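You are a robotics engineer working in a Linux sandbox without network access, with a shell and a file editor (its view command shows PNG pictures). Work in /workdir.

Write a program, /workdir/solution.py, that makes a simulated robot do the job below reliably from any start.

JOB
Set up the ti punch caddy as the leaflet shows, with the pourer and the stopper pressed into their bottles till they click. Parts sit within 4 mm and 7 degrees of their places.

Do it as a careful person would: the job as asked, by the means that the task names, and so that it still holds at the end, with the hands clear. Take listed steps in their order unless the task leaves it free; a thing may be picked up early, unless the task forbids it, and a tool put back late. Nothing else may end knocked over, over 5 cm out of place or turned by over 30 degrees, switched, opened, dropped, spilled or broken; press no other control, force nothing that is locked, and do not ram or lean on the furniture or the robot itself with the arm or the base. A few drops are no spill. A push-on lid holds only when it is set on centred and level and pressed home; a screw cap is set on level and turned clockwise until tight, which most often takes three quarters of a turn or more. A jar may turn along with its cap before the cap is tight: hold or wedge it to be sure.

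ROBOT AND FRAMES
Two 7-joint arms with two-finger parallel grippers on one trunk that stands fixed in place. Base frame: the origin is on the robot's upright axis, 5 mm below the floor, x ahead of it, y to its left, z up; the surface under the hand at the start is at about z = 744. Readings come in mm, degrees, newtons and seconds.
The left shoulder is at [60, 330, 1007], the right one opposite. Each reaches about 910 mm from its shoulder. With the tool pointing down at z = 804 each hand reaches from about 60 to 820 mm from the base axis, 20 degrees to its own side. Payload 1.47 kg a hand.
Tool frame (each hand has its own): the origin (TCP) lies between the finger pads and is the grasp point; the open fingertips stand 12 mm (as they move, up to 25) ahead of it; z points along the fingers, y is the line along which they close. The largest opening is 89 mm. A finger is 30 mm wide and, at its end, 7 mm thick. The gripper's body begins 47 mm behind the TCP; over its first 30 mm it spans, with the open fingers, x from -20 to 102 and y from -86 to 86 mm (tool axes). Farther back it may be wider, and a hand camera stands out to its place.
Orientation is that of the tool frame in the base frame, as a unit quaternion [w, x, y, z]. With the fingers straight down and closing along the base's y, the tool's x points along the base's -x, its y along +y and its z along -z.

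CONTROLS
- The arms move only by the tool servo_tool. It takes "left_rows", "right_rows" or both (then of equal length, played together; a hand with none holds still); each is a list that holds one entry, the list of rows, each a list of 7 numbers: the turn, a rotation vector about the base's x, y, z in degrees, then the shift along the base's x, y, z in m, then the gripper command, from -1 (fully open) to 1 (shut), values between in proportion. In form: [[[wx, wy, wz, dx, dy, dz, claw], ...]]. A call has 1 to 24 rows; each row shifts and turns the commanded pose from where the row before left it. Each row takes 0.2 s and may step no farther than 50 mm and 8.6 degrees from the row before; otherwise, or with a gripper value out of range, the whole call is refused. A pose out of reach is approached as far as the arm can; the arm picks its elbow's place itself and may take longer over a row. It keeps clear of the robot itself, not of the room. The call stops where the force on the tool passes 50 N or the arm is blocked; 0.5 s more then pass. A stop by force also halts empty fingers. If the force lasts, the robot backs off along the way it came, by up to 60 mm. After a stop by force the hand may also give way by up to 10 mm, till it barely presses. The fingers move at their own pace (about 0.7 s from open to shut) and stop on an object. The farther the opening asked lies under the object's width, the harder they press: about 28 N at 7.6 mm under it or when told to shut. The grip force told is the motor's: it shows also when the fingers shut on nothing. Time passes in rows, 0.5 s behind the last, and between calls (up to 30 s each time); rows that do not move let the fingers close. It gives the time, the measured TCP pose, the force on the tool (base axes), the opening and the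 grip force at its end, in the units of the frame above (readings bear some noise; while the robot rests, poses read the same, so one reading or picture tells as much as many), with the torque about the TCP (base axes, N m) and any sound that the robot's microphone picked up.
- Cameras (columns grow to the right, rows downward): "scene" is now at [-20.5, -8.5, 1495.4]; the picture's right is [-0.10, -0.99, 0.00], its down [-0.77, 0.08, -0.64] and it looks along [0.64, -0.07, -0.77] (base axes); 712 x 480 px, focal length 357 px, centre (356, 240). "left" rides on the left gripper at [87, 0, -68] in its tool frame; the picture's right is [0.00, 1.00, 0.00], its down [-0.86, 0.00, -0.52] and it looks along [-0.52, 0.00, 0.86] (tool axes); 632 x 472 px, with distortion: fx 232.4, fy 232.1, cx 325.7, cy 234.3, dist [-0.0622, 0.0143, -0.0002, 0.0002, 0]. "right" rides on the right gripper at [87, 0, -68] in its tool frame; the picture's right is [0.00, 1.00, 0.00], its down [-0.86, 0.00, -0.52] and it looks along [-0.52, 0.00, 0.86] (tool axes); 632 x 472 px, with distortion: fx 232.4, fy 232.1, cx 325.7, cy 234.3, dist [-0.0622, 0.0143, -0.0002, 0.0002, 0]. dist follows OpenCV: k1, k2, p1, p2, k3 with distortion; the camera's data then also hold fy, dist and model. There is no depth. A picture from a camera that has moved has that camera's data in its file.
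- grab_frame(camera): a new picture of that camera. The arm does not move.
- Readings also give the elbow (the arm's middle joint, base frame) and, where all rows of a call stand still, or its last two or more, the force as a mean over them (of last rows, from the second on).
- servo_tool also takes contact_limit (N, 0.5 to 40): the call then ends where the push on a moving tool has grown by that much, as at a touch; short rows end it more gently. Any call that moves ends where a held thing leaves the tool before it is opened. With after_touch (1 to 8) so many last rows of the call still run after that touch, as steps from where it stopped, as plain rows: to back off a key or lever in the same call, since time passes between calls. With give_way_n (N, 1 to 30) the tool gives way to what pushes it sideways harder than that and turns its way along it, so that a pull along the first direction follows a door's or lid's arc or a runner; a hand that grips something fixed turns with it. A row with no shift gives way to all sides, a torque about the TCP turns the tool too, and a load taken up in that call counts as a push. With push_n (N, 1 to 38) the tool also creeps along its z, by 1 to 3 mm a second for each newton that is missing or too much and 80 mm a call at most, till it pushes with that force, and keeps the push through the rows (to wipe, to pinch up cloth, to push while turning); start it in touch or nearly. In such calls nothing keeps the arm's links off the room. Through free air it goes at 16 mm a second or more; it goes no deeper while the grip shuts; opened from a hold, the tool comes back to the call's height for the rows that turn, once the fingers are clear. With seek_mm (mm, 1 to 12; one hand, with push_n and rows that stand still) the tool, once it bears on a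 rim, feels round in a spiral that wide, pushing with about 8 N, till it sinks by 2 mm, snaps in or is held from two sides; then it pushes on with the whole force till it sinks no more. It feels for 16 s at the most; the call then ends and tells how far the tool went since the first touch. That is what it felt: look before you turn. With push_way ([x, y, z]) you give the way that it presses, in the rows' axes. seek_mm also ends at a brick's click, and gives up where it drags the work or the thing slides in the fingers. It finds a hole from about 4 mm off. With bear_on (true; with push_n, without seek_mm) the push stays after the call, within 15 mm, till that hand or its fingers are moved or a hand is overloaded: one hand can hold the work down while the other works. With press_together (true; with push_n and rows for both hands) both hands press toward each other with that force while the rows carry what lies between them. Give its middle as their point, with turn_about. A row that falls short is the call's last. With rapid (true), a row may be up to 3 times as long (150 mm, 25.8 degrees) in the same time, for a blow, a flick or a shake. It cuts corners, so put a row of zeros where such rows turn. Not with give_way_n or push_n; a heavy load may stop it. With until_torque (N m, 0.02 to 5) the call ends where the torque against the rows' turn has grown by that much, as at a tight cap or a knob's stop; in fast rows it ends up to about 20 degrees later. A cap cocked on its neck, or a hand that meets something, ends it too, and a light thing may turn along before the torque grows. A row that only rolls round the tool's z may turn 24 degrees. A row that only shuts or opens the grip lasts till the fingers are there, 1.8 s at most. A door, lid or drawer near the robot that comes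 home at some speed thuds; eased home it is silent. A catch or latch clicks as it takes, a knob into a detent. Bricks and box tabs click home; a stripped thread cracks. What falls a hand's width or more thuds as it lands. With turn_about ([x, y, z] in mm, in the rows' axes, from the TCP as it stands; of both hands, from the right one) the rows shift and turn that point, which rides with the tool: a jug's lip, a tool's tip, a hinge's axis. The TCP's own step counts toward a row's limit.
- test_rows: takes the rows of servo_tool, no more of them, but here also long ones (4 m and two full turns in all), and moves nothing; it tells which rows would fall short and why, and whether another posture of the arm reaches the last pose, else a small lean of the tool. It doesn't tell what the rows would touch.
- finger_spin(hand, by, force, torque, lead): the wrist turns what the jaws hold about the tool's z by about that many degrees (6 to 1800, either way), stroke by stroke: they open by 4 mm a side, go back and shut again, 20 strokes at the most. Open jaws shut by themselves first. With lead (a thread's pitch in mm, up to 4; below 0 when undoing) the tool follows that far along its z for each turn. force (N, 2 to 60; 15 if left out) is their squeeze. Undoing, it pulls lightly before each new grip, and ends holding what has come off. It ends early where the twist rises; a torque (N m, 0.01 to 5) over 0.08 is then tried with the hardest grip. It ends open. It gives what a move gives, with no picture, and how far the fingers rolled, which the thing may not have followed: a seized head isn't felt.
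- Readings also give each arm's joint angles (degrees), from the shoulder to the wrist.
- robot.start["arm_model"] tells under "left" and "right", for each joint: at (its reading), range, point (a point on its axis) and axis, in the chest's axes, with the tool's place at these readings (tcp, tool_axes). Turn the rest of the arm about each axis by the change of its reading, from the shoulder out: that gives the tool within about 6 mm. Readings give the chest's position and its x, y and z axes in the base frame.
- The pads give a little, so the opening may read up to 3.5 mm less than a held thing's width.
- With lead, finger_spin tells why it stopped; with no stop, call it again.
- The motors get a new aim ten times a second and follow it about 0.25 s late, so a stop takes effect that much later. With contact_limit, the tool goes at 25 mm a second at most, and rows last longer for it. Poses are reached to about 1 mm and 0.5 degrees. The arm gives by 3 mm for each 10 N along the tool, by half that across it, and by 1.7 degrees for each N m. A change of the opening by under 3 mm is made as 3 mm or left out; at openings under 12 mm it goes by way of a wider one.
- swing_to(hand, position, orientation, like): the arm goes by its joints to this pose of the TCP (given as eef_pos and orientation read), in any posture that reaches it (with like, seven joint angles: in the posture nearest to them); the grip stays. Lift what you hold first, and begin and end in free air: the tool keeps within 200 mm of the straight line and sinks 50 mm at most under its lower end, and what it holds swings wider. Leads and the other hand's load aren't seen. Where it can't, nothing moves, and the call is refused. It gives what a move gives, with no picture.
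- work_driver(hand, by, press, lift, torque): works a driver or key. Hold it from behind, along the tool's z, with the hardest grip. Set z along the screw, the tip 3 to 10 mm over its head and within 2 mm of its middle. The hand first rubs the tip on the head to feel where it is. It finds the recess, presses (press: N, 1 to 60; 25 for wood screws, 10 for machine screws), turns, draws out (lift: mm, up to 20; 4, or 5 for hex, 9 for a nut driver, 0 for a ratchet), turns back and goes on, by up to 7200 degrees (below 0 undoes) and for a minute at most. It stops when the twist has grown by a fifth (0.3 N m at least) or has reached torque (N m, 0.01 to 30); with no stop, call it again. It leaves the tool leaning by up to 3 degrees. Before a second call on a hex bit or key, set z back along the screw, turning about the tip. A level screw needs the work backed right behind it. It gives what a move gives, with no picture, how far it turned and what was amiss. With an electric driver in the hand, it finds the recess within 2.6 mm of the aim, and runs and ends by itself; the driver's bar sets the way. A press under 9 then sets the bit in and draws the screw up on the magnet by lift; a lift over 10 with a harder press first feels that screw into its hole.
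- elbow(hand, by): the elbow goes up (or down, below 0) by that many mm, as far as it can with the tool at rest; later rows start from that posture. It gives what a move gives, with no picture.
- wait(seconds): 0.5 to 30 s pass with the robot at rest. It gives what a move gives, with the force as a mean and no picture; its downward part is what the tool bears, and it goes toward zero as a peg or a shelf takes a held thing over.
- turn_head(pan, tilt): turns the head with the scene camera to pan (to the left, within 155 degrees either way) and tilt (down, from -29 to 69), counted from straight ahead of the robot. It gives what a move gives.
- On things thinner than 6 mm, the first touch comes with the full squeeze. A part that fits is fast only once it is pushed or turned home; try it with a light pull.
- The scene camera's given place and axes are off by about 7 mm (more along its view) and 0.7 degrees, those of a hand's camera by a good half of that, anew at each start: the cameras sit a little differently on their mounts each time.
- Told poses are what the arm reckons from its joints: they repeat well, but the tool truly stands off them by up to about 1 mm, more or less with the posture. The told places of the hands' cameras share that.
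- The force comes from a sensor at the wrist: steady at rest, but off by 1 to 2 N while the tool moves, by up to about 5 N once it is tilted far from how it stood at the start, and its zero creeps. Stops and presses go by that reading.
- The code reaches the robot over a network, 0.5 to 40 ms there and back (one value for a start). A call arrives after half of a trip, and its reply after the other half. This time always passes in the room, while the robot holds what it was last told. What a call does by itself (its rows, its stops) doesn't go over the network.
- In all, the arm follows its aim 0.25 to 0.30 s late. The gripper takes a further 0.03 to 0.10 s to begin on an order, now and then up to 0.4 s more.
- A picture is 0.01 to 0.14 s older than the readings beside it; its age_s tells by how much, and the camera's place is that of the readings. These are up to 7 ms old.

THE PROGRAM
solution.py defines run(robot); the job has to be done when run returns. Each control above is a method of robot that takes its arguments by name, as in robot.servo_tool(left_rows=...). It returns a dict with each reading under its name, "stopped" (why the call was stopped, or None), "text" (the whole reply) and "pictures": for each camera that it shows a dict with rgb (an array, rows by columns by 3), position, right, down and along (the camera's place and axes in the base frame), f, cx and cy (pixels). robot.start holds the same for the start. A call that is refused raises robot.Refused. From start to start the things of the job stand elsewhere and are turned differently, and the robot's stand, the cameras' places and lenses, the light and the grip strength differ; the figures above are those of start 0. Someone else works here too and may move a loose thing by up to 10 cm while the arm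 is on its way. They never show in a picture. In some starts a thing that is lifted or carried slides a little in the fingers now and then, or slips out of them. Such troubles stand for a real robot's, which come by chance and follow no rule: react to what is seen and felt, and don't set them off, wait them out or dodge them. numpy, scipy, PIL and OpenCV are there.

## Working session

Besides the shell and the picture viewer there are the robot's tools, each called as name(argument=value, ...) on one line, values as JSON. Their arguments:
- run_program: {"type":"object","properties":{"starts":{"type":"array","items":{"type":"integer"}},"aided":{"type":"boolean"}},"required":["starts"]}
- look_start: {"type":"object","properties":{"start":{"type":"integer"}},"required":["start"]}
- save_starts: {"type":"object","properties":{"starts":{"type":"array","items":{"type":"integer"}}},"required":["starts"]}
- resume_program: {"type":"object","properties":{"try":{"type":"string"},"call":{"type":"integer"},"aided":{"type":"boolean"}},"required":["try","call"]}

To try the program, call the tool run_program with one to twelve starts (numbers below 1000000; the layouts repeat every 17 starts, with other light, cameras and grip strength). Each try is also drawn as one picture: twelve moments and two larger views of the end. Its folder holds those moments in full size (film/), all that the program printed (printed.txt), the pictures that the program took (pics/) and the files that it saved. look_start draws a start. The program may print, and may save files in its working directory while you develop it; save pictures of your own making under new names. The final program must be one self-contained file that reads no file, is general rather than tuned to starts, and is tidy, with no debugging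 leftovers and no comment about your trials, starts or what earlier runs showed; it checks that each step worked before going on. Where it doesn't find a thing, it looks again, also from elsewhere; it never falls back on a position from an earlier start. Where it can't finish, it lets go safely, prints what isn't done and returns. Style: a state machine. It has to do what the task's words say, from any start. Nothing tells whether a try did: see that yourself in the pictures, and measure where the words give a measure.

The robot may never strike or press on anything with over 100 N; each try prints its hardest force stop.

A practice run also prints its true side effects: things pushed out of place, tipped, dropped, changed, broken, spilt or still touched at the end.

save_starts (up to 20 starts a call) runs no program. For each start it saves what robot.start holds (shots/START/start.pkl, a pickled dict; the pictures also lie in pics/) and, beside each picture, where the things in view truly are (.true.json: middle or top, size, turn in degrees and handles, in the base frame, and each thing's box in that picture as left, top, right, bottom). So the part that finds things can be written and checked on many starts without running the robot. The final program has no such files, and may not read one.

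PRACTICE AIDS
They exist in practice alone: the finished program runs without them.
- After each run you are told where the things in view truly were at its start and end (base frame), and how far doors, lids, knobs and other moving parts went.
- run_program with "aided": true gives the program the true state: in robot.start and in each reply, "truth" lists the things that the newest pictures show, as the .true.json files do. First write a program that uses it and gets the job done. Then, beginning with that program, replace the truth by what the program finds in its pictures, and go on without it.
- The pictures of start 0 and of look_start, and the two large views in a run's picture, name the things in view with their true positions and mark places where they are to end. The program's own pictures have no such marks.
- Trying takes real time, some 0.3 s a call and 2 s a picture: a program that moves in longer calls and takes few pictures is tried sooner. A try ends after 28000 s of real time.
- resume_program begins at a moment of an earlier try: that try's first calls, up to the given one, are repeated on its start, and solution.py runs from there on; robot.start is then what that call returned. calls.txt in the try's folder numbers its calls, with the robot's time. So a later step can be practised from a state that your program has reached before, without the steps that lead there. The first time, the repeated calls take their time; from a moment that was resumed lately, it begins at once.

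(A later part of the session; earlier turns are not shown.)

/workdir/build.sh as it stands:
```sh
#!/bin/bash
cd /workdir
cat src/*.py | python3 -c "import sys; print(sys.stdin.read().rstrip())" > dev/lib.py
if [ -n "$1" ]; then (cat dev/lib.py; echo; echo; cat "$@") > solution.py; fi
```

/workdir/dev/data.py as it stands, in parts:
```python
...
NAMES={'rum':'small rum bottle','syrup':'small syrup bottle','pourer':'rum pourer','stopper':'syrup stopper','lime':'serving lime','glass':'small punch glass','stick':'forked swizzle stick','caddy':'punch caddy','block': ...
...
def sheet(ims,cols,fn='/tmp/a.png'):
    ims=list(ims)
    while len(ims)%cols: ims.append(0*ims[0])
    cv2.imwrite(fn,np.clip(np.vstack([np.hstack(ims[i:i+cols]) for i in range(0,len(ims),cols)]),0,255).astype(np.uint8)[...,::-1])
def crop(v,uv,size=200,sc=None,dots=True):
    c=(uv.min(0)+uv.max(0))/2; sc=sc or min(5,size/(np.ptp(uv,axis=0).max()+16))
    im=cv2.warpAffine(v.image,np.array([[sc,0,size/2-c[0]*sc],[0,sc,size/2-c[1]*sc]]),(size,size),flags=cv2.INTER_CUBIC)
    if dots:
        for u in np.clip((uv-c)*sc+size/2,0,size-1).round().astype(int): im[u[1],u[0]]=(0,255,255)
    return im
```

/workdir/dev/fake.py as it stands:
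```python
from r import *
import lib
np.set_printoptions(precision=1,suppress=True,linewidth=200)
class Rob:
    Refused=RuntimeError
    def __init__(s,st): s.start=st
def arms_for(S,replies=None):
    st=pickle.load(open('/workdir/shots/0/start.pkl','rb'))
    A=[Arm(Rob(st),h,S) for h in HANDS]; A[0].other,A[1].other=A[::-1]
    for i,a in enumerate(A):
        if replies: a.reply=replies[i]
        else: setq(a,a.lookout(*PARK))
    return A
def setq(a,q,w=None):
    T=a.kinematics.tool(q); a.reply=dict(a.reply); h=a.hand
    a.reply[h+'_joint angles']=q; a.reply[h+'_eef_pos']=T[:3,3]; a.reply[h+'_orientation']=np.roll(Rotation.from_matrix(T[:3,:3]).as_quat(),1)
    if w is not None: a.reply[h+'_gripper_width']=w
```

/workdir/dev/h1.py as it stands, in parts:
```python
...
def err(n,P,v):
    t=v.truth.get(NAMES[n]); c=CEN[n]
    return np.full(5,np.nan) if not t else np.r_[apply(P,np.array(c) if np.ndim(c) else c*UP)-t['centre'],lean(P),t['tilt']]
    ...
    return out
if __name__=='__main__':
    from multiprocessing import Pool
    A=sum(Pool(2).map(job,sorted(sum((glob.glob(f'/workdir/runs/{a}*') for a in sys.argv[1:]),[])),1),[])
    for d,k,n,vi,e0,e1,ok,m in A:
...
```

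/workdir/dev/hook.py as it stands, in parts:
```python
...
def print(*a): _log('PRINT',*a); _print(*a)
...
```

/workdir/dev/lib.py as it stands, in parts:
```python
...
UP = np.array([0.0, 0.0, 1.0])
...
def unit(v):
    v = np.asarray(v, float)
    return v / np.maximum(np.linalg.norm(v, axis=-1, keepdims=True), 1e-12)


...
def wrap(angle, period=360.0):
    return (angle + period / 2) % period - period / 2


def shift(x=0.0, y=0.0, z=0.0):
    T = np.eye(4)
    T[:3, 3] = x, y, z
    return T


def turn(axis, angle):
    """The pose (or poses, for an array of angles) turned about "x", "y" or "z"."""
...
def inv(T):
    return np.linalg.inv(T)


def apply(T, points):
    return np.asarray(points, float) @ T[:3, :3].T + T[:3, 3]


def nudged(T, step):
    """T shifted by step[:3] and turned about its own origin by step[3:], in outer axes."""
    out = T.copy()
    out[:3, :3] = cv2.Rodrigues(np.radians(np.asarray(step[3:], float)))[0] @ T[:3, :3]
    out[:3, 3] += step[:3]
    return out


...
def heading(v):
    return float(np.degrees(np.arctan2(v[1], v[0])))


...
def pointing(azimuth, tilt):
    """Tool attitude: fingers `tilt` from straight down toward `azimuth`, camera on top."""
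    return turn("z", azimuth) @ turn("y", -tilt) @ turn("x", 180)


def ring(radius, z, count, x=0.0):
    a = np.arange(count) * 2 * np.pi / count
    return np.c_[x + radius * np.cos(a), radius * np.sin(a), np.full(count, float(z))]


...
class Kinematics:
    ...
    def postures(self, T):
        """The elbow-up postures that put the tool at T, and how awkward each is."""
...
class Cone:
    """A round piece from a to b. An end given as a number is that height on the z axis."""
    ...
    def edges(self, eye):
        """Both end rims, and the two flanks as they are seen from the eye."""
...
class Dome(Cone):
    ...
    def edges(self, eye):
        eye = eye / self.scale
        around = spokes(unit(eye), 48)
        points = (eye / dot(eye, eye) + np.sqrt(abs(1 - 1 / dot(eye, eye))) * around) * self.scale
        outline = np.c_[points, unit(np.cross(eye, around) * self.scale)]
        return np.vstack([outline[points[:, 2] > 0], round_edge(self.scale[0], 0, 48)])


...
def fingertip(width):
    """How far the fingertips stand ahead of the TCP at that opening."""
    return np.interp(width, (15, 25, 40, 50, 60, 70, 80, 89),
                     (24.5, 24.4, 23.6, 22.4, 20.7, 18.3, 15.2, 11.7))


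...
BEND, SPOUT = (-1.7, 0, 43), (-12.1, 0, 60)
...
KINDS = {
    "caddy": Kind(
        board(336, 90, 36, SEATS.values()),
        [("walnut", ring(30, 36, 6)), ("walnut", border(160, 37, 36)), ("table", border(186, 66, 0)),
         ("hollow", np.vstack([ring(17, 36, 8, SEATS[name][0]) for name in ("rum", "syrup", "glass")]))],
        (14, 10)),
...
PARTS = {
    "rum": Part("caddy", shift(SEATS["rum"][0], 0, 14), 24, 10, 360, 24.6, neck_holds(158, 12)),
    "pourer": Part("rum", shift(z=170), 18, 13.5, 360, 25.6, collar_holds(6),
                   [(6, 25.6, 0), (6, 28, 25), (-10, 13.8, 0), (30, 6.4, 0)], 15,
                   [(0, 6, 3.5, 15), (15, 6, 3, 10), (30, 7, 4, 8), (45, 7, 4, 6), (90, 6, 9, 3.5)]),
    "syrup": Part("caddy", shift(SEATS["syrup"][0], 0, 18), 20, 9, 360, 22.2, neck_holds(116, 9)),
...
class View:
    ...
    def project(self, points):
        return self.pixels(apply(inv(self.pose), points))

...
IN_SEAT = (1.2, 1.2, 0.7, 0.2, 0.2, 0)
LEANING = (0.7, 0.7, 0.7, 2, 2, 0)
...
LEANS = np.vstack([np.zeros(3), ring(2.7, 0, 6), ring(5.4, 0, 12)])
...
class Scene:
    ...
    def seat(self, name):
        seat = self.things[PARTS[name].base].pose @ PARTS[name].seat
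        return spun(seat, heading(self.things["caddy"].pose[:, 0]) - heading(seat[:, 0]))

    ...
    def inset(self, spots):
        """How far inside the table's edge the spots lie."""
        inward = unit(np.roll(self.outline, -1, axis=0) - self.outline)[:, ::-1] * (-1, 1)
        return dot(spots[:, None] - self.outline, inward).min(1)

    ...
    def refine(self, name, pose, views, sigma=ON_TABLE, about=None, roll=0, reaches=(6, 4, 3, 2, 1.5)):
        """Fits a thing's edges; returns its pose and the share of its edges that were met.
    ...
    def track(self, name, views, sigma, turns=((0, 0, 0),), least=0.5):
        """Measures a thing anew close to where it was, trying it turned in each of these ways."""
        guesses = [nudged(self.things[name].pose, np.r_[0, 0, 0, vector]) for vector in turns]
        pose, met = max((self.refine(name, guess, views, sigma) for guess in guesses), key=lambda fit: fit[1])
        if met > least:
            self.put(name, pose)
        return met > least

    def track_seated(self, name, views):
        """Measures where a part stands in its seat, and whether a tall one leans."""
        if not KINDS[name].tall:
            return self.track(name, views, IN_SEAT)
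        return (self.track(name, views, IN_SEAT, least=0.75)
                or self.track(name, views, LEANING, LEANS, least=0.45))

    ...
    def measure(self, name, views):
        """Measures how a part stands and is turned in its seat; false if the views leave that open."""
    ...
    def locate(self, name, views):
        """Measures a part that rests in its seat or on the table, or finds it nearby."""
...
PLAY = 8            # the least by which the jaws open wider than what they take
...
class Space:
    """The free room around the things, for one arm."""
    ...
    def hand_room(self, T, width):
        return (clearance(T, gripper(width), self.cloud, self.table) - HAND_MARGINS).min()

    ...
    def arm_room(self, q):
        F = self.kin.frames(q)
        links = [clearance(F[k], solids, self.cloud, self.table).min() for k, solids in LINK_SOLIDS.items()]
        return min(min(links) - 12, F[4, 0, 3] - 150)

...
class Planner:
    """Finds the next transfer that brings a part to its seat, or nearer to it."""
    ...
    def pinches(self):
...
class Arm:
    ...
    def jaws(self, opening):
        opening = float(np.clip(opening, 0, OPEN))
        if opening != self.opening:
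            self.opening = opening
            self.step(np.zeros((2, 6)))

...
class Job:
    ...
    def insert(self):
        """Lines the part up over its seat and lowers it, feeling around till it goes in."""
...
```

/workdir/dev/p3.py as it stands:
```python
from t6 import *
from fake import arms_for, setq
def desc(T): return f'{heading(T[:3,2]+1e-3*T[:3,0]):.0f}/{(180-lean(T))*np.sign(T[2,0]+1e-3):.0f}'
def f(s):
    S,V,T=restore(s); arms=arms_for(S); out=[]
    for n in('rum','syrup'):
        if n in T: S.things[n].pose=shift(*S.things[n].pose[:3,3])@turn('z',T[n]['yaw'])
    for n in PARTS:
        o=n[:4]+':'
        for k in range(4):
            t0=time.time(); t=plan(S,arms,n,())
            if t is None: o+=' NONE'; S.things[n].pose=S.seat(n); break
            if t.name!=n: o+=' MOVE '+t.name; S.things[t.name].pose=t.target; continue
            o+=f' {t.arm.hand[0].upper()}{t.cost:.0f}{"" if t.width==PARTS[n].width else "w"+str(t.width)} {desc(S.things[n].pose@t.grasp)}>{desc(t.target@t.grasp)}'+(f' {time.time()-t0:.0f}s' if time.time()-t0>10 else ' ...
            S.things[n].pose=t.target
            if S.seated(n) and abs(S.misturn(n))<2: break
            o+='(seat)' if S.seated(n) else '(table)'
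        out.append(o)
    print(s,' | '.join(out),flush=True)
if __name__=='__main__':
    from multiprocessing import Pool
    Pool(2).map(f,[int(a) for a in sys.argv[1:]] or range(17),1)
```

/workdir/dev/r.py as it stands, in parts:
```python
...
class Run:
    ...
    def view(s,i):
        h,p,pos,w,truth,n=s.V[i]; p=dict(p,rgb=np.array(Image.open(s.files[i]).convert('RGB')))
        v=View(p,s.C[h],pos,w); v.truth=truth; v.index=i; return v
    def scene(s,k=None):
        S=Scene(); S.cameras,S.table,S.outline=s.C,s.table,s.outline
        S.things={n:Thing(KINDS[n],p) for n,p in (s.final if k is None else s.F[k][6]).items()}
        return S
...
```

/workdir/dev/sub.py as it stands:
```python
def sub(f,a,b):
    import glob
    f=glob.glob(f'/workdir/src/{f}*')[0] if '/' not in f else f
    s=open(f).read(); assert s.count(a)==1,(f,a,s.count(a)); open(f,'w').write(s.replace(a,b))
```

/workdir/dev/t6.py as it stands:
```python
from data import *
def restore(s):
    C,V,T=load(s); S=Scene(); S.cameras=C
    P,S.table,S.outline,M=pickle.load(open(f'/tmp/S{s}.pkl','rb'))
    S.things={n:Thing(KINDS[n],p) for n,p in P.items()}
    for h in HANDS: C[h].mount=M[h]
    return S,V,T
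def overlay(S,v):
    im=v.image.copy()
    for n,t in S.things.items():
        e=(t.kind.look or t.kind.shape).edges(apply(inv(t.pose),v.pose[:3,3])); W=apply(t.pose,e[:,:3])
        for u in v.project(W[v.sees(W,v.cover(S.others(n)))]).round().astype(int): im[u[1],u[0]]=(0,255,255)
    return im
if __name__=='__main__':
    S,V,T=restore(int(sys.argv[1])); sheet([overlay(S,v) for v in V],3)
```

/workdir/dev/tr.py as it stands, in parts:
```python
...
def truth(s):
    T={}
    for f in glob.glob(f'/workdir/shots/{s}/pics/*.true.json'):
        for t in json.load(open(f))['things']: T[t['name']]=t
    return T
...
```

View /tmp/a.png

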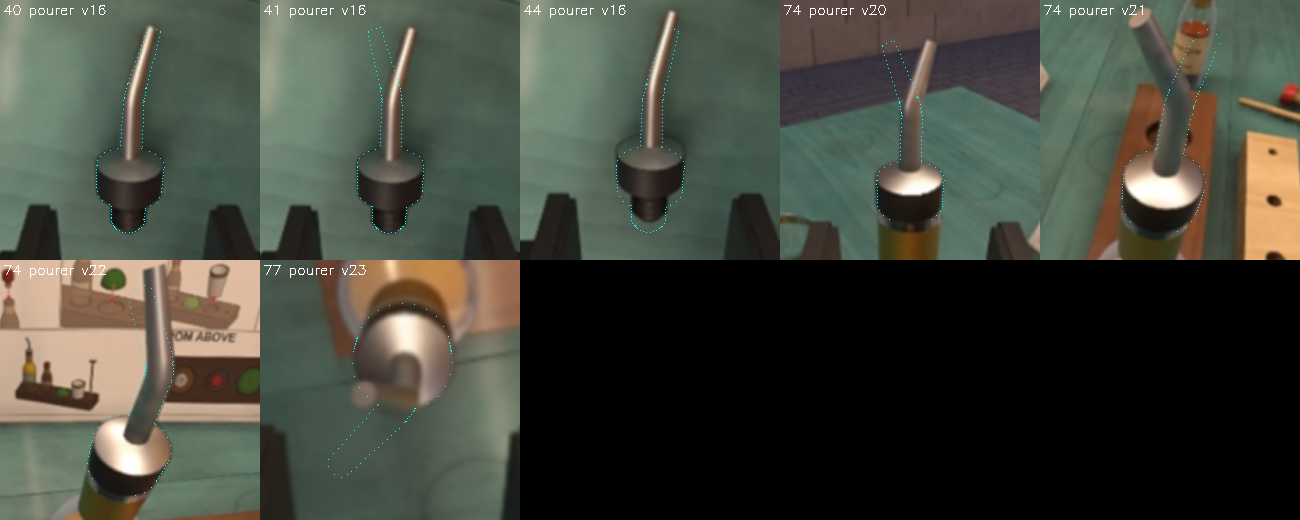

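```bash
cd /workdir && cat > /tmp/e.py <<'EOF'
import sys; sys.path.insert(0,'dev')
from sub import sub
sub('35','''    grip: float = 0                 # the opening to which the jaws close on it; more if it is soft
''','')
sub('35',', grip=47.5)',')')
sub('80','arm.jaws(PARTS[transfer.name].grip)','arm.jaws(0)')
sub('80','''        elif self.transfer and arm.opening == PARTS[self.transfer.name].grip:''','''        elif arm.opening == 0:''')
sub('30','''    """A round piece from a to b. An end given as a number is that height on the z axis."""

    def __init__(self, a, b, radius_a, radius_b=None):
''','''    """A round piece from a to b, each a point or a height on the z axis; weight is that of its flanks in a fit."""

    def __init__(self, a, b, radius_a, radius_b=None, weight=1):
        self.weight = weight
''')
sub('30','int(2 * self.length ** 0.6)','int(2 * self.weight * self.length ** 0.6)')
sub('35','Cone(BEND, SPOUT, 3.35, 2.3)','Cone(BEND, SPOUT, 3.35, 2.3, 3)')
sub('50','''        return any(self.track(name, views, (*IN_SEAT[:5], 10), np.outer(angles, UP))
                   for angles in ((0, -10, 10, -22, 22), range(36, period - 30, 18)))
''','''        return self.track(name, views, (*IN_SEAT[:5], 10), np.outer(range(0, period, 12), UP))
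''')
EOF
python3 /tmp/e.py && ./build.sh && cd dev && cat > m5.py <<'EOF'
from r import *
from h1 import err
def job(d):
    R=Run(d.split('/')[-1]); out=[]; seen=set()
    for k,f in enumerate(R.F):
        n=f[0]; key=(n,tuple(f[2]))
        if key in seen or not f[3] or n not in NM: continue
        V=[R.view(i) for i in f[2]] if len(f[2])<6 else None
        if V is None or not V[-1].truth.get(NAMES[n]): continue
        S=R.scene(k); mets=[]; g=S.refine
        def rf(*a,**k):
            o=g(*a,**k); mets.append((o[1],wrap(heading(o[0][:,0])-V[-1].truth[NAMES[n]]['yaw'],PARTS[n].period or 360))); return o
        S.refine=rf
        if MODE=='m' and tuple(f[3][0])==IN_SEAT and len(V)>1: ok=S.measure(n,V)
        elif MODE=='l' and tuple(f[3][0][:3])==(3,3,.3): ok=S.locate(n,V)
        else: continue
        seen.add(key); P=S.things[n].pose
        y=wrap(heading(P[:,0])-V[-1].truth[NAMES[n]]['yaw'],PARTS[n].period or 360)
        out.append((d.split('/')[-1][1:].replace('start',''),k,n,ok,y,max([m for m,a in mets if abs(a)<8]+[0]),max([m for m,a in mets if abs(a)>=8]+[0]),np.linalg.norm(err(n,P,V[-1])[:2])))
    return out
MODE=sys.argv[1]; NM=sys.argv[2].split(',')
if __name__=='__main__':
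    from multiprocessing import Pool
    A=sum(Pool(2).map(job,sorted(sum((glob.glob(f'/workdir/runs/{a}*') for a in sys.argv[3:]),[])),1),[])
    for n in NM: print(n,' | '.join(f"{d}:{k}{'' if ok else ' NO'} {y:.0f}° {100*a:.0f}/{100*b:.0f}"+(f' e{e:.1f}' if e>2.2 else '') for d,k,m,ok,y,a,b,e in A if m==n))
EOF
time python3 m5.py m pourer,stick 024 025 027; python3 m5.py l pourer 024 025 027
```

```text
pourer 24_0:100 1° 81/64 | 24_0:107 -0° 97/78 | 24_0:114 1° 95/84 | 24_0:174 1° 95/80 | 24_0:261 1° 94/75 | 24_1:40 -1° 84/65 | 24_1:81 -0° 96/75 | 24_2:43 0° 95/77 | 24_2:50 1° 97/80 | 24_2:57 -0° 98/75 | 24_2:77 -0° 95/75 | 24_2:98 -0° 96/77 | 24_3:45 -0° 86/76 | 24_3:52 -0° 91/58 | 24_3:77 1° 93/72 | 24_3:130 1° 94/69 | 24_6:38 -0° 87/76 | 24_6:45 0° 93/73 | 25_11:44 -1° 88/71 | 25_11:51 -1° 97/69 | 25_14:86 -1° 75/65 | 25_14:93 -1° 91/75 | 25_15:54 -1° 95/65 | 25_15:61 0° 90/63 | 25_16:49 -0° 90/63 | 25_16:56 -1° 90/66 | 25_16:80 2° 85/57 | 25_16:87 0° 88/63 | 25_16:106 1° 97/72 | 25_16:125 1° 97/70 | 25_16:144 0° 96/68 | 25_16:183 -0° 97/70 | 25_16:200 1° 96/67 | 25_7:85 1° 93/70 | 27_10:43 -0° 92/73 | 27_10:50 -0° 93/72 | 27_10:112 1° 95/73 | 27_11:54 -0° 94/77 | 27_11:61 -0° 98/74 | 27_11:109 -0° 97/65 | 27_11:132 -0° 94/62 | 27_11:154 -0° 97/64 | 27_11:179 -0° 96/68 | 27_11:201 -0° 97/63 | 27_11:223 -0° 96/62 | 27_11:245 -0° 95/63 | 27_11:267 -0° 97/67 | 27_11:289 -1° 97/65 | 27_11:311 -0° 96/66 | 27_11:333 -1° 96/64 | 27_11:355 -1° 97/64 | 27_11:377 -1° 97/64 | 27_11:399 -2° 96/64 | 27_11:421 -1° 95/62 | 27_12:43 1° 95/69 | 27_12:50 -1° 97/77 | 27_12:97 -1° 97/79 | 27_12:120 1° 95/75 | 27_12:142 -0° 96/77 | 27_12:164 1° 97/78 | 27_12:186 0° 95/75 | 27_12:208 -0° 97/78 | 27_12:230 -0° 97/78 | 27_12:252 -1° 98/77 | 27_12:274 -0° 97/77 | 27_5:71 -1° 94/75 | 27_5:95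 1° 96/80 | 27_5:119 1° 96/81 | 27_5:126 -0° 88/80 | 27_5:150 0° 80/79 | 27_5:157 0° 92/74 | 27_5:164 1° 94/71 | 27_5:171 -1° 96/66 | 27_5:214 1° 95/72 | 27_5:236 1° 95/69 | 27_7:57 -1° 82/73 | 27_7:64 0° 95/80 | 27_7:106 1° 94/69 | 27_7:128 2° 94/72 | 27_7:150 2° 93/82 | 27_7:172 2° 95/89 | 27_7:194 2° 92/71 | 27_7:216 2° 92/86 | 27_7:238 2° 94/71 | 27_7:260 2° 94/69 | 27_7:282 1° 95/72
stick 24_0:339 -3° 71/67 | 24_0:365 -0° 93/67 | 24_0:391 1° 91/64 | 24_0:417 -1° 73/65 e2.2 | 24_1:127 14° 74/72 | 24_1:172 1° 87/62 | 24_1:198 12° 65/67 | 24_1:224 -0° 91/59 | 24_1:269 -6° 65/65 | 24_1:295 -0° 86/64 | 24_2:136 0° 92/70 | 24_2:162 1° 60/52 | 24_3:149 11° 55/62 e2.5 | 24_6:86 1° 67/63 | 24_6:112 -0° 83/64 | 24_6:157 -0° 86/65 e2.3 | 25_11:135 4° 72/56 | 25_14:155 0° 85/57 | 25_15:131 0° 83/54 | 25_7:172 -2° 68/67 | 27_10:189 1° 80/52 | 27_12:337 0° 81/69 | 27_5:272 0° 84/61 | 27_7:308 2° 67/67 | 27_7:353 12° 34/60 | 27_7:379 0° 87/59 | 27_7:405 -0° 90/59 | 27_7:431 0° 88/65
pourer 24_0:33 -0° 65/59 | 24_0:54 -0° 66/47 | 24_0:55 -0° 90/52 | 24_1:34 -0° 68/47 | 24_2:34 -2° 55/40 | 24_3:37 1° 75/63 | 24_3:40 0° 85/58 | 24_3:41 0° 81/47 | 24_6:34 0° 76/56 | 24_7:33 0° 77/56 | 24_7:36 -0° 72/51 | 24_7:37 -3° 67/50 | 25_11:34 -2° 66/53 | 25_12:34 -0° 84/52 | 25_12:62 -1° 87/49 | 25_12:80 2° 66/51 | 25_12:96 -1° 84/50 | 25_12:101 NO -162° 40/13 e57.9 | 25_12:118 -0° 82/47 | 25_12:134 -0° 87/48 | 25_12:139 NO -162° 38/12 e59.3 | 25_12:157 -163° 0/48 e59.3 | 25_12:174 -0° 86/47 | 25_12:190 -0° 82/51 | 25_12:192 -180° 61/56 | 25_12:194 -1° 88/54 | 25_12:199 -1° 49/13 | 25_12:216 2° 67/50 | 25_12:221 -1° 51/52 | 25_12:223 1° 68/50 | 25_12:239 -1° 80/47 | 25_12:255 -1° 83/50 | 25_12:260 NO -162° 43/13 e58.1 | 25_14:38 2° 64/45 | 25_15:38 -1° 64/45 | 25_16:42 2° 62/45 | 25_7:33 0° 76/55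 | 25_7:35 -180° 55/50 | 25_7:37 -0° 90/55 | 25_7:39 -180° 50/52 | 25_7:41 -0° 94/55 | 25_7:43 180° 58/58 | 25_7:45 -0° 89/53 | 25_7:47 -180° 58/59 | 25_7:49 -0° 92/54 | 25_7:51 -180° 54/51 | 25_7:53 -0° 89/52 | 25_7:55 180° 53/57 | 25_7:57 -0° 89/51 | 25_7:59 -180° 52/56 | 25_7:61 -0° 91/54 | 25_7:63 -180° 53/57 | 25_7:65 -0° 89/52 | 25_7:67 -180° 52/55 | 25_7:69 -0° 92/54 | 25_7:73 1° 88/51 | 25_7:75 1° 79/54 | 27_10:34 -0° 90/55 | 27_11:38 -2° 63/54 | 27_12:34 -0° 88/47 | 27_5:38 3° 54/56 | 27_5:45 -180° 55/55 | 27_7:33 0° 80/52 | 27_7:41 -0° 68/57 | 27_7:47 -2° 59/49
real	2m11.735s
user	4m5.942s
sys	0m1.428s
```

```bash
cd /workdir && cat > /tmp/e.py <<'EOF'
import sys; sys.path.insert(0,'dev')
from sub import sub
sub('50','''    def track(self, name, views, sigma, turns=((0, 0, 0),), least=0.5):
        """Measures a thing anew close to where it was, trying it turned in each of these ways."""
        guesses = [nudged(self.things[name].pose, np.r_[0, 0, 0, vector]) for vector in turns]
        pose, met = max((self.refine(name, guess, views, sigma) for guess in guesses), key=lambda fit: fit[1])
''','''    def track(self, name, views, sigma, turns=((0, 0, 0),), least=0.5, roll=0):
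        """Measures a thing anew close to where it was, trying each of these turns about its own axes."""
        guesses = [self.things[name].pose @ nudged(np.eye(4), np.r_[0, 0, 0, vector]) for vector in turns]
        fits = [self.refine(name, guess, views, sigma, roll=roll) for guess in guesses]
        pose, met = max(fits, key=lambda fit: fit[1])
''')
sub('50','''        return self.track(name, views, (*IN_SEAT[:5], 10), np.outer(range(0, period, 12), UP))
''','''        sigma = LEANING if KINDS[name].tall else IN_SEAT
        return self.track(name, views, sigma, np.outer(range(0, period, 12), UP), least=0.6, roll=10)
''')
sub('35','Cone(185.5, p, 1.75)','Cone(185.5, p, 1.75, weight=1.5)')
EOF
python3 /tmp/e.py && ./build.sh && cd dev && python3 m5.py m stick 024 025 027
```

```text
stick 24_0:339 1° 76/66 | 24_0:365 -0° 92/63 | 24_0:391 1° 92/57 | 24_0:417 -3° 71/65 | 24_1:127 1° 74/72 | 24_1:172 1° 85/65 | 24_1:198 -7° 67/64 | 24_1:224 -13° 60/61 | 24_1:269 -12° 62/63 | 24_1:295 -10° 63/64 | 24_2:136 0° 91/63 | 24_2:162 NO 1° 59/55 e2.3 | 24_3:149 -0° 61/47 e4.1 | 24_6:86 11° 67/64 | 24_6:112 2° 70/61 | 24_6:157 -0° 87/62 | 25_11:135 -3° 63/54 | 25_14:155 0° 84/50 | 25_15:131 0° 80/52 | 25_7:172 -2° 64/64 | 27_10:189 1° 82/52 | 27_12:337 0° 80/69 | 27_5:272 NO 2° 64/55 | 27_7:308 0° 70/63 | 27_7:353 -6° 61/57 | 27_7:379 NO -1° 55/48 | 27_7:405 NO -1° 56/55 | 27_7:431 0° 88/61
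```

```bash
cd /workdir/dev && cat > m6.py <<'EOF'
from r import *
from h1 import err
ims=[]
for a in sys.argv[1:]:
    tag,k=a.split(':'); k=int(k); R=Run(tag); f=R.F[k]; S=R.scene(k); V=[R.view(i) for i in f[2]]
    print(a,err(f[0],S.things[f[0]].pose,V[-1]),S.track_seated(f[0],V),err(f[0],S.things[f[0]].pose,V[-1]),S.measure(f[0],V),err(f[0],S.things[f[0]].pose,V[-1]))
    P=S.things[f[0]].pose
    for v in V[:2]:
        e=KINDS[f[0]].shape.edges(apply(inv(P),v.pose[:3,3])); e=e[e[:,2]>160]; W=apply(P,e[:,:3]); uv=v.project(W)
        ims.append(crop(v,uv,240))
sheet(ims,6)
EOF
python3 m6.py 024_start1:224 024_start1:269 027_start7:379 027_start5:272 025_start7:172 024_start3:149
```

```text
024_start1:224 [-1.8  3.  -1.2  0.   2. ] True [-0.2 -0.8 -1.8  3.2  2. ] True [-0.7 -0.1 -2.3  3.4  2. ]
024_start1:269 [ 0.2 -1.  -1.2  0.   2. ] True [ 0.2  0.3 -1.9  0.9  2. ] True [-0.4  1.3 -2.7  1.4  2. ]
027_start7:379 [ 3.7 -0.3  0.3  0.   2. ] True [ 0.9  1.8 -0.5  2.5  2. ] True [ 0.1  0.7 -1.2  2.4  2. ]
027_start5:272 [ 2.   1.4 -0.3  0.   1. ] True [ 1.6  0.9 -0.6  0.9  1. ] True [-0.7  0.1 -1.7  1.1  1. ]
025_start7:172 [-1.4 -0.5  0.2  0.   2. ] True [-0.5  0.5 -0.6  1.1  2. ] True [1.7 0.6 0.1 2.5 2. ]
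024_start3:149 [ 1.3  1.5 -0.2  0.   2. ] True [ 3.3 -2.8 -0.9  3.2  2. ] True [ 2.3 -3.  -1.2  3.5  2. ]
```

View /tmp/a.png

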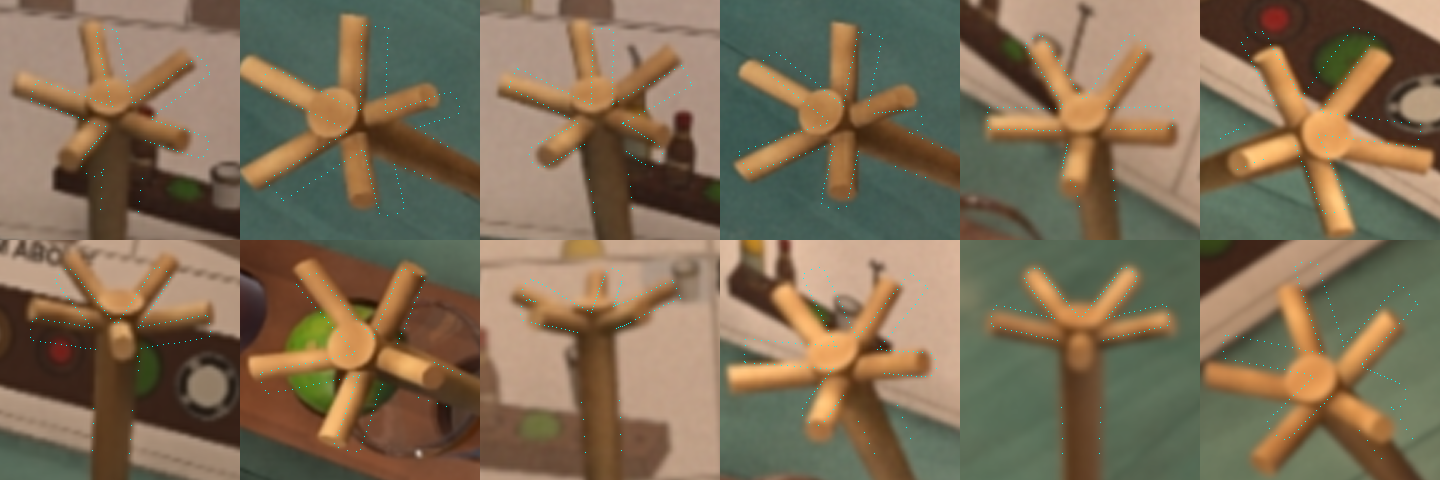

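```bash
cd /workdir && cat > /tmp/e.py <<'EOF'
import sys; sys.path.insert(0,'dev')
from sub import sub
sub('50','''        sigma = LEANING if KINDS[name].tall else IN_SEAT
        return self.track(name, views, sigma, np.outer(range(0, period, 12), UP), least=0.6, roll=10)
''','''        sigma, leans = (LEANING, LEANS[:19]) if KINDS[name].tall else (IN_SEAT, LEANS[:1])
        turns = [tilt + angle * UP for tilt in leans for angle in range(0, period, 12)]
        return self.track(name, views, sigma, turns, least=0.6, roll=10)
''')
sub('50','LEANS = np.vstack([np.zeros(3), ring(2.7, 0, 6), ring(5.4, 0, 12)])','LEANS = np.vstack([ring(1.3 * k, 0, max(6 * k, 1)) for k in range(5)])')
EOF
python3 /tmp/e.py && ./build.sh && cd dev && time python3 m5.py m stick 024 025 027
```

```text
stick 24_0:339 1° 88/66 | 24_0:365 -0° 93/65 | 24_0:391 1° 92/62 | 24_0:417 0° 90/66 e2.2 | 24_1:127 2° 84/71 | 24_1:172 1° 85/62 | 24_1:198 1° 88/63 | 24_1:224 -0° 92/64 | 24_1:269 -0° 89/61 | 24_1:295 0° 86/61 | 24_2:136 0° 91/67 | 24_2:162 -0° 84/55 | 24_3:149 0° 80/67 e2.3 | 24_6:86 0° 89/69 | 24_6:112 -0° 86/66 | 24_6:157 -0° 87/64 e2.4 | 25_11:135 -0° 89/63 | 25_14:155 0° 83/59 | 25_15:131 0° 80/58 | 25_7:172 -1° 87/68 | 27_10:189 1° 81/63 | 27_12:337 0° 87/69 | 27_5:272 0° 81/65 | 27_7:308 -1° 89/66 | 27_7:353 0° 83/64 | 27_7:379 0° 88/59 | 27_7:405 -0° 90/59 | 27_7:431 0° 88/66
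real	2m33.423s
user	4m29.484s
sys	0m0.239s
```

```bash
cd /workdir/dev && cat > p4.py <<'EOF'
from t6 import *
from fake import arms_for, setq
from p3 import desc
S,V,T=restore(16); arms=arms_for(S)
for n in ('rum','pourer','syrup'): S.things[n].pose=S.seat(n)
P=S.things['stopper'].pose; print(P[:3,3],heading(P[:,2]),S.table,S.inset(P[None,:2,3]))
a=arms[1]; k=a.kinematics
c=apply(P,4*UP)
from scipy.optimize import minimize
for tilt in (45,55,60,65,70,75,80):
  for az in (0,12,25):
    best=None
    for d in range(0,120,2):
        T=shift(*c)@shift(*-d*unit((c-k.shoulder)*(1,1,0)))@pointing(az,tilt)@shift(11.5,0,4-fingertip(28))
        r=[]
        for flip in (0,180):
            Tf=shift(*c)@shift(*-d*unit((c-k.shoulder)*(1,1,0)))@pointing(az,tilt)@shift(11.5,0,4-fingertip(28))@turn('z',flip)
            Q,w=k.postures(Tf)
            if len(Q): r.append((flip,Q[w.argmin()].round(),w.min().round(1),Space(S,a,['stopper']).hand_room(Tf,36).round(1)))
        if r: print(tilt,az,d,r); break
print(k.low,k.high)
sheet([np.array(cv2.imread(glob.glob('/workdir/shots/16/pics/*scene*.png')[0]))[...,::-1]],1)
EOF
python3 p4.py
```

```text
[ 925.7 -147.1  752.6] 71.57444459532789 740.7094636423768 [252.7]
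45 0 16 [(0, array([ 16.,  88., -14.,  25.,  -3.,  24.,  24.]), np.float64(2.9), np.float64(4.7)), (180, array([  16.,   89.,  -10.,   25.,   -8.,   24., -154.]), np.float64(4.1), np.float64(-5.8))]
45 12 14 [(0, array([12., 87., -1., 29.,  1., 20.,  0.]), np.float64(2.0), np.float64(4.7))]
45 25 18 [(0, array([  7.,  85.,  12.,  31.,   7.,  21., -27.]), np.float64(1.7), np.float64(4.7)), (180, array([  8.,  85.,  10.,  31.,  11.,  21., 152.]), np.float64(2.7), np.float64(-12.8))]
55 0 4 [(0, array([ 19.,  90., -23.,  31.,  -5.,   9.,  34.]), np.float64(2.0), np.float64(4.7)), (180, array([  18.,   89.,  -21.,   30.,  -11.,    9., -142.]), np.float64(2.9), np.float64(-25.6))]
55 12 2 [(0, array([12., 90., -1., 30.,  1.,  5.,  0.]), np.float64(1.8), np.float64(3.2)), (180, array([   8.,   92.,   12.,   26.,  -26.,    8., -166.]), np.float64(5.8), np.float64(-25.6))]
55 25 4 [(0, array([  5.,  90.,  24.,  30.,   5.,  10., -36.]), np.float64(2.1), np.float64(4.7)), (180, array([  6.,  90.,  21.,  30.,  11.,  10., 141.]), np.float64(3.0), np.float64(-25.6))]
60 0 0 [(0, array([ 20.,  93., -32.,  28.,  -4.,   4.,  42.]), np.float64(2.7), np.float64(4.8)), (180, array([  19.,   93.,  -31.,   28.,   -6.,    4., -136.]), np.float64(3.4), np.float64(-36.1))]
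60 12 0 [(0, array([12., 92., -1., 29.,  1., -1.,  0.]), np.float64(1.9), np.float64(-6.9)), (180, array([   9.,   95.,    7.,   25.,  -22.,    1., -165.]), np.float64(5.7), np.float64(-36.1))]
60 25 0 [(0, array([  4.,  93.,  34.,  28.,   4.,   5., -44.]), np.float64(2.8), np.float64(-5.5)), (180, array([  5.,  93.,  33.,  28.,   6.,   5., 135.]), np.float64(3.5), np.float64(-36.1))]
65 0 0 [(0, array([ 23.,  95., -45.,  32.,  -3.,  -2.,  54.]), np.float64(2.7), np.float64(4.9)), (180, array([  22.,   94.,  -44.,   32.,   -9.,   -2., -122.]), np.float64(3.2), np.float64(-46.3))]
65 12 2 [(0, array([12., 93., -1., 31., -1., -9.,  2.]), np.float64(1.6), np.float64(-16.2)), (180, array([  10.,   95.,   -3.,   27.,  -21.,   -8., -158.]), np.float64(4.0), np.float64(-46.3))]
65 25 0 [(0, array([  1.,  95.,  46.,  32.,   5.,  -2., -57.]), np.float64(2.7), np.float64(-19.7)), (180, array([  2.,  94.,  45.,  32.,  11.,  -1., 118.]), np.float64(3.2), np.float64(-46.3))]
70 0 0 [(0, array([ 25.,  99., -63.,  33.,  -1.,  -6.,  70.]), np.float64(4.0), np.float64(0.2)), (180, array([  25.,   99.,  -64.,   32.,   -7.,   -6., -104.]), np.float64(4.3), np.float64(-56.1))]
70 12 6 [(0, array([ 12.,  96.,  -2.,  30.,   0., -16.,   2.]), np.float64(1.9), np.float64(-18.7)), (180, array([  13.,   98.,  -16.,   27.,  -10.,  -15., -154.]), np.float64(3.7), np.float64(-56.1))]
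70 25 0 [(0, array([ -1.,  99.,  64.,  33.,   3.,  -6., -74.]), np.float64(4.0), np.float64(-33.9)), (180, array([ -1.,  98.,  64.,  33.,   9.,  -5., 100.]), np.float64(4.2), np.float64(-56.1))]
75 0 0 [(0, array([   4.,   91.,   33.,   28., -150.,   21.,  120.]), np.float64(4.7), np.float64(-9.2)), (180, array([   4.,   91.,   33.,   28., -150.,   21.,  -60.]), np.float64(4.2), np.float64(-65.3))]
75 12 12 [(0, array([ 16., 103., -48.,  24.,   3., -20.,  46.]), np.float64(5.0), np.float64(-18.7)), (180, array([  16.,  103.,  -50.,   25.,    3.,  -21., -132.]), np.float64(5.7), np.float64(-65.3))]
75 25 0 [(0, array([  20.,   91.,  -32.,   29.,  149.,   22., -120.]), np.float64(4.5), np.float64(-36.1)), (180, array([ 20.,  91., -32.,  29., 149.,  22.,  60.]), np.float64(4.0), np.float64(-65.3))]
80 0 0 [(0, array([   9.,   88.,   15.,   32., -152.,   25.,  141.]), np.float64(3.8), np.float64(-18.6)), (180, array([  10.,   88.,   11.,   32., -150.,   24.,  -38.]), np.float64(2.9), np.float64(-74.1))]
80 12 4 [(0, array([  25.,   93.,  -45.,   28., -164.,   14., -148.]), np.float64(7.1), np.float64(-18.7)), (180, array([  25.,   92.,  -43.,   28., -165.,   15.,   30.]), np.float64(6.2), np.float64(-74.1))]
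80 25 0 [(0, array([  16.,   88.,  -16.,   33.,  151.,   26., -140.]), np.float64(3.7), np.float64(-38.6)), (180, array([ 15.,  88., -12.,  32., 149.,  25.,  39.]), np.float64(2.9), np.float64(-74.1))]
[-175. -116. -175.   -3. -175.  -95. -175.] [175. 118. 175. 181. 175. 178. 175.]
```

View /tmp/a.png

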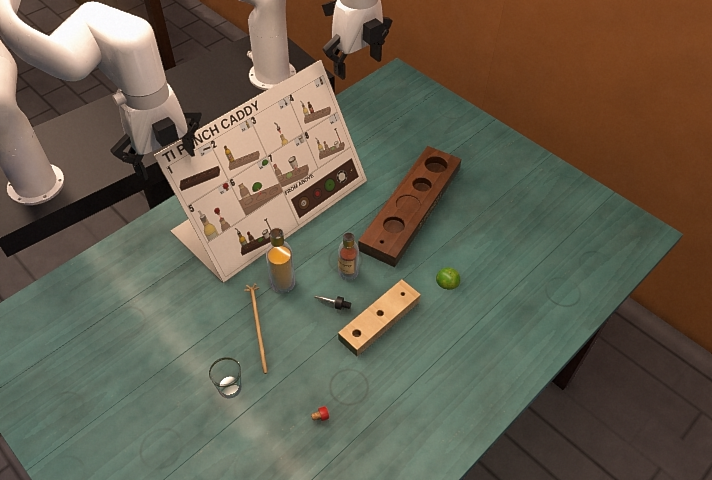

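```bash
cd /workdir/dev && cat > p4.py <<'EOF'
from t6 import *
from fake import arms_for, setq
from p3 import desc
S,V,T=restore(16); arms=arms_for(S)
for n in ('rum','pourer','syrup'): S.things[n].pose=S.seat(n)
P=S.things['stopper'].pose; print(P[:3,3],heading(P[:,2]),S.table,S.inset(P[None,:2,3]))
a=arms[1]; k=a.kinematics
pl=Planner(S,arms,'stopper'); sp=pl.spaces[a]; sp2=Space(S,a,['stopper','stick'])
C=KINDS['stopper'].shape.cloud
for skew in (45,50,55,60,65,70,75,80,90):
    # extents along the closing direction
    d=np.array([np.cos(np.radians(skew)),0,np.sin(np.radians(skew))]); e=C@d; t=np.array([-d[2],0,d[0]])
    print('skew',skew,'width',np.ptp(e).round(1),'mid z',((e.max()+e.min())/2/d[2]).round(1),'contacts',C[e.argmax()],C[e.argmin()],'along',(C[e.argmax()]@t).round(1),(C[e.argmin()]@t).round(1))
for c,g,w in pl.pinches():
    T=P@g; Q,aw=k.postures(T)
    if len(Q): print(desc(T),w,round(c,1),Q[aw.argmin()].round(),sp.hand_room(T,w+PLAY).round(1),sp2.hand_room(T,w+PLAY).round(1),sp.arm_room(Q[aw.argmin()]).round())
EOF
python3 p4.py
```

```text
[ 925.7 -147.1  752.6] 71.57444459532789 740.7094636423768 [252.7]
skew 45 width 31.1 mid z 2.5 contacts [10.4 -1.  14. ] [ -5.    0.5 -14.5] along 2.5 -6.7
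skew 50 width 31.7 mid z 2.0 contacts [10.4 -1.  14. ] [ -5.    0.5 -14.5] along 1.0 -5.5
skew 55 width 32.2 mid z 1.7 contacts [10.4 -1.  14. ] [ -5.    0.5 -14.5] along -0.5 -4.2
skew 60 width 32.4 mid z 1.3 contacts [10.4 -1.  14. ] [ -5.    0.5 -14.5] along -2.0 -2.9
skew 65 width 32.3 mid z 1.0 contacts [10.4 -1.  14. ] [ -5.    0.5 -14.5] along -3.6 -1.6
skew 70 width 32.1 mid z 0.7 contacts [10.4 -1.  14. ] [ -5.    0.5 -14.5] along -5.0 -0.3
skew 75 width 31.5 mid z 0.5 contacts [10.4 -1.  14. ] [ -5.    0.5 -14.5] along -6.5 1.1
skew 80 width 30.7 mid z 0.2 contacts [10.4 -1.  14. ] [ -5.    0.5 -14.5] along -7.9 2.4
skew 90 width 28.5 mid z -0.2 contacts [10.4 -1.  14. ] [  5.   -0.5 -14.5] along -10.4 -5.0
```

```bash
cd /workdir && cat > /tmp/e.py <<'EOF'
import sys; sys.path.insert(0,'dev')
from sub import sub
sub('35','''[(8, 23.6, 0), (0, 29, 90), (-9, 12, 0), (7, 27, 30), (7, 26.5, 45), (-4, 33, 60)], 14),''','''[(8, 23.6, 0), (-9, 12, 0), (7, 27, 30), (7, 26.5, 45),
                     (1.3, 32, 60), (0.7, 32, 70), (0.2, 30.5, 80), (0, 29, 90)], 14),''')
sub('60','range(-30, 61, 15), pads','(-30, -15, 0, 15, 30, 45, 55, 60, 65), pads')
EOF
python3 /tmp/e.py && ./build.sh && cd dev && python3 p4.py | grep -v skew; python3 p3.py 16
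```

```text
[ 925.7 -147.1  752.6] 71.57444459532789 740.7094636423768 [252.7]
12/45 32 4.0 [12. 87.  0. 30. -2. 18.  2.] -11.6 -11.6 6.0
12/55 32 2.0 [12. 92. -1. 28. -0.  5.  2.] -7.6 -7.6 -10.0
12/55 32 3.2 [12. 87. -1. 38. -0.  0.  2.] -12.7 -12.7 -8.0
12/55 32 3.1 [12. 87. -1. 37. -0.  1.  2.] -7.6 -7.6 -7.0
12/55 32 4.0 [12. 92. -1. 27. -1.  7.  2.] 2.7 2.7 -7.0
12/55 32 4.0 [12. 86. -1. 41. -0. -2.  2.] -14.1 -14.1 -7.0
12/60 32 2.0 [12. 94. -2. 29.  0. -2.  2.] -15.4 -15.4 -14.0
12/60 32 3.2 [12. 93. -1. 29.  0. -2.  2.] -10.5 -10.5 -12.0
12/60 32 3.2 [12. 90. -2. 37.  0. -7.  2.] -19.5 -19.5 -16.0
12/60 32 3.1 [12. 89. -1. 38.  0. -6.  2.] -15.4 -15.4 -10.0
12/60 32 4.0 [12. 91. -1. 32.  0. -3.  2.] -8.2 -8.2 -10.0
12/60 32 4.0 [13. 88. -2. 40.  0. -9.  2.] -19.7 -19.7 -18.0
12/65 32 3.2 [ 12.  96.  -3.  29.  -0. -10.   3.] -19.5 -19.5 -37.0
12/65 32 3.1 [ 13.  93.  -2.  33.   1. -11.   2.] -19.7 -19.7 -28.0
12/65 32 4.0 [12. 95. -2. 29. -0. -8.  3.] -17.4 -17.4 -18.0
12/65 32 4.0 [ 13.  94.  -2.  34.   1. -13.   2.] -19.7 -19.7 -38.0
2/55 32 3.2 [ 19.  88. -22.  36.  -5.   4.  33.] -12.4 -12.4 -1.0
2/55 32 3.1 [ 19.  88. -21.  36.  -7.   5.  33.] -4.4 -4.4 2.0
2/55 32 4.0 [ 20.  87. -22.  40.  -7.   2.  34.] -14.1 -14.1 -2.0
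2/60 32 2.0 [ 19.  93. -30.  30.  -3.   1.  39.] -7.2 -7.2 -13.0
2/60 32 3.2 [ 19.  93. -30.  30.  -3.   2.  38.] 0.8 0.8 -6.0
2/60 32 3.2 [ 22.  91. -32.  37.  -2.  -3.  39.] -13.1 -13.1 -20.0
2/60 32 3.1 [ 22.  90. -31.  38.  -1.  -2.  38.] -4.9 -4.9 -12.0
2/60 32 4.0 [ 20.  91. -29.  33.  -3.   1.  38.] 4.8 4.8 -3.0
2/60 32 4.0 [ 23.  90. -32.  41.   1.  -4.  38.] -15.1 -15.1 -22.0
2/65 32 2.0 [ 21.  97. -44.  29.  -2.  -4.  51.] -7.2 -7.2 -30.0
2/65 32 3.2 [ 21.  95. -42.  31.  -2.  -4.  50.] 0.9 0.9 -23.0
2/65 32 3.2 [ 24.  96. -45.  36.   2.  -7.  50.] -13.6 -13.6 -38.0
2/65 32 3.1 [ 24.  94. -43.  38.   4.  -7.  45.] -5.3 -5.3 -33.0
2/65 32 4.0 [ 23.  94. -42.  34.   1.  -5.  46.] 4.9 4.9 -21.0
2/65 32 4.0 [ 25.  95. -45.  39.   6.  -9.  45.] -15.9 -15.9 -43.0
-8/55 30.5 3.2 [ 21.  95. -37.  24.  -3.  17.  51.] -12.4 -12.4 -12.0
-8/55 30.5 4.0 [ 23.  90. -32.  33. -14.  13.  57.] -14.1 -14.1 -16.0
-8/60 30.5 3.2 [ 24.  93. -42.  32. -14.   9.  66.] -13.1 -13.1 -21.0
-8/60 30.5 3.1 [ 24.  91. -40.  33. -16.  10.  66.] -4.9 -4.9 -20.0
-8/60 30.5 4.0 [ 25.  91. -41.  36. -20.   8.  70.] -15.1 -15.1 -25.0
-8/65 30.5 2.0 [ 23.  98. -54.  26. -10.   9.  74.] -7.2 -7.2 -16.0
-8/65 30.5 3.2 [ 24.  96. -52.  29. -12.   8.  74.] 0.9 0.9 -20.0
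-8/65 30.5 3.2 [ 26.  95. -51.  33. -22.   6.  82.] -13.6 -13.6 -25.0
-8/65 30.5 3.1 [ 27.  93. -51.  35. -20.   5.  81.] -5.3 -5.3 -29.0
-8/65 30.5 4.0 [ 25.  94. -50.  31. -18.   7.  76.] 4.9 4.9 -23.0
-8/65 30.5 4.0 [ 27.  94. -52.  36. -24.   5.  86.] -15.9 -15.9 -31.0
16 rum: L0 -45/0>19/0 | pour: L9w6.4 36/-30>-45/-30(table) L4 -45/0>99/-90(seat) L0 180/-15>-135/-15 | syru: L0 30/0>-53/0 | stop: MOVE glass R11w32 12/55>90/55(table) L0 -30/0>97/-90 | lime: L1 0/30>124/30 | glas: R1 75/-45>67/-45 18s | stic: R1 -25/12>76/-75
```

```bash
cd /workdir && ./build.sh dev/hook.py
```

```text
(no output)
```

run_program(starts=[16,11], aided=true)

```text
start 16: the program ran to its end; ended at 513 s after 344 calls; force stops 0; side effects: none; picture: runs/028_start16/film.png
truly, at the start (base frame, mm): punch caddy middle [649.0, 314.0, 760.0], turned -68.0 degrees; small rum bottle middle [638.0, -34.0, 826.0], turned -132.0 degrees; small syrup bottle middle [701.0, 90.0, 803.0], turned 15.0 degrees; serving lime middle [844.0, 245.0, 753.0], turned 6.0 degrees; small punch glass middle [774.0, -246.0, 776.0], turned 171.0 degrees; forked swizzle stick middle [703.0, -137.0, 749.0], turned 155.0 degrees; rum pourer middle [743.0, 15.0, 753.0], turned -55.0 degrees; syrup stopper middle [923.0, -149.0, 753.0], turned -109.0 degrees; leaflet middle [447.0, 67.0, 873.0], turned 96.0 degrees
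truly, at the end (base frame, mm): punch caddy middle [649.0, 314.0, 760.0], turned -68.0 degrees; small rum bottle middle [603.0, 426.0, 840.0], turned -68.0 degrees; small syrup bottle middle [631.0, 358.0, 821.0], turned -68.0 degrees; serving lime middle [844.0, 245.0, 753.0], turned 6.0 degrees; small punch glass middle [774.0, -246.0, 776.0], turned 171.0 degrees; forked swizzle stick middle [703.0, -137.0, 749.0], turned 155.0 degrees; rum pourer middle [603.0, 427.0, 947.0], turned -68.0 degrees; syrup stopper middle [923.0, -149.0, 753.0], turned -109.0 degrees; leaflet middle [447.0, 67.0, 873.0], turned 96.0 degrees
plan: no way found to set the stopper
plan: no way found to set the stopper
Not done: the stopper is not set; the lime is not set; the glass is not set; the stick is not set.
time 513 calls 344 pics 65 cpu 142

start 11: the program ran to its end; ended at 498 s after 353 calls; force stops 0; side effects: none; picture: runs/028_start11/film.png
truly, at the start (base frame, mm): punch caddy middle [717.0, 96.0, 752.0], turned 87.0 degrees; small rum bottle middle [483.0, 169.0, 818.0], turned -164.0 degrees; small syrup bottle middle [753.0, -214.0, 796.0], turned -58.0 degrees; serving lime middle [396.0, -238.0, 745.0], turned -105.0 degrees; small punch glass middle [605.0, 34.0, 768.0], turned -120.0 degrees; forked swizzle stick middle [625.0, -215.0, 742.0], turned 93.0 degrees; rum pourer middle [495.0, 253.0, 746.0], turned -92.0 degrees; syrup stopper middle [676.0, -189.0, 745.0], turned 168.0 degrees; drying block middle [527.0, -4.0, 748.0], turned -89.0 degrees
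truly, at the end (base frame, mm): punch caddy middle [717.0, 96.0, 752.0], turned 87.0 degrees; small rum bottle middle [710.0, -26.0, 832.0], turned 85.0 degrees; small syrup bottle middle [715.0, 48.0, 814.0], turned 89.0 degrees; serving lime middle [717.0, 114.0, 781.0], turned 10.0 degrees; small punch glass middle [721.0, 185.0, 792.0], turned -69.0 degrees; forked swizzle stick middle [724.0, 241.0, 838.0], turned 15.0 degrees; rum pourer middle [710.0, -27.0, 939.0], turned 86.0 degrees; syrup stopper middle [715.0, 48.0, 876.0], turned 177.0 degrees
The caddy is set up.
time 498 calls 353 pics 61 cpu 48
```

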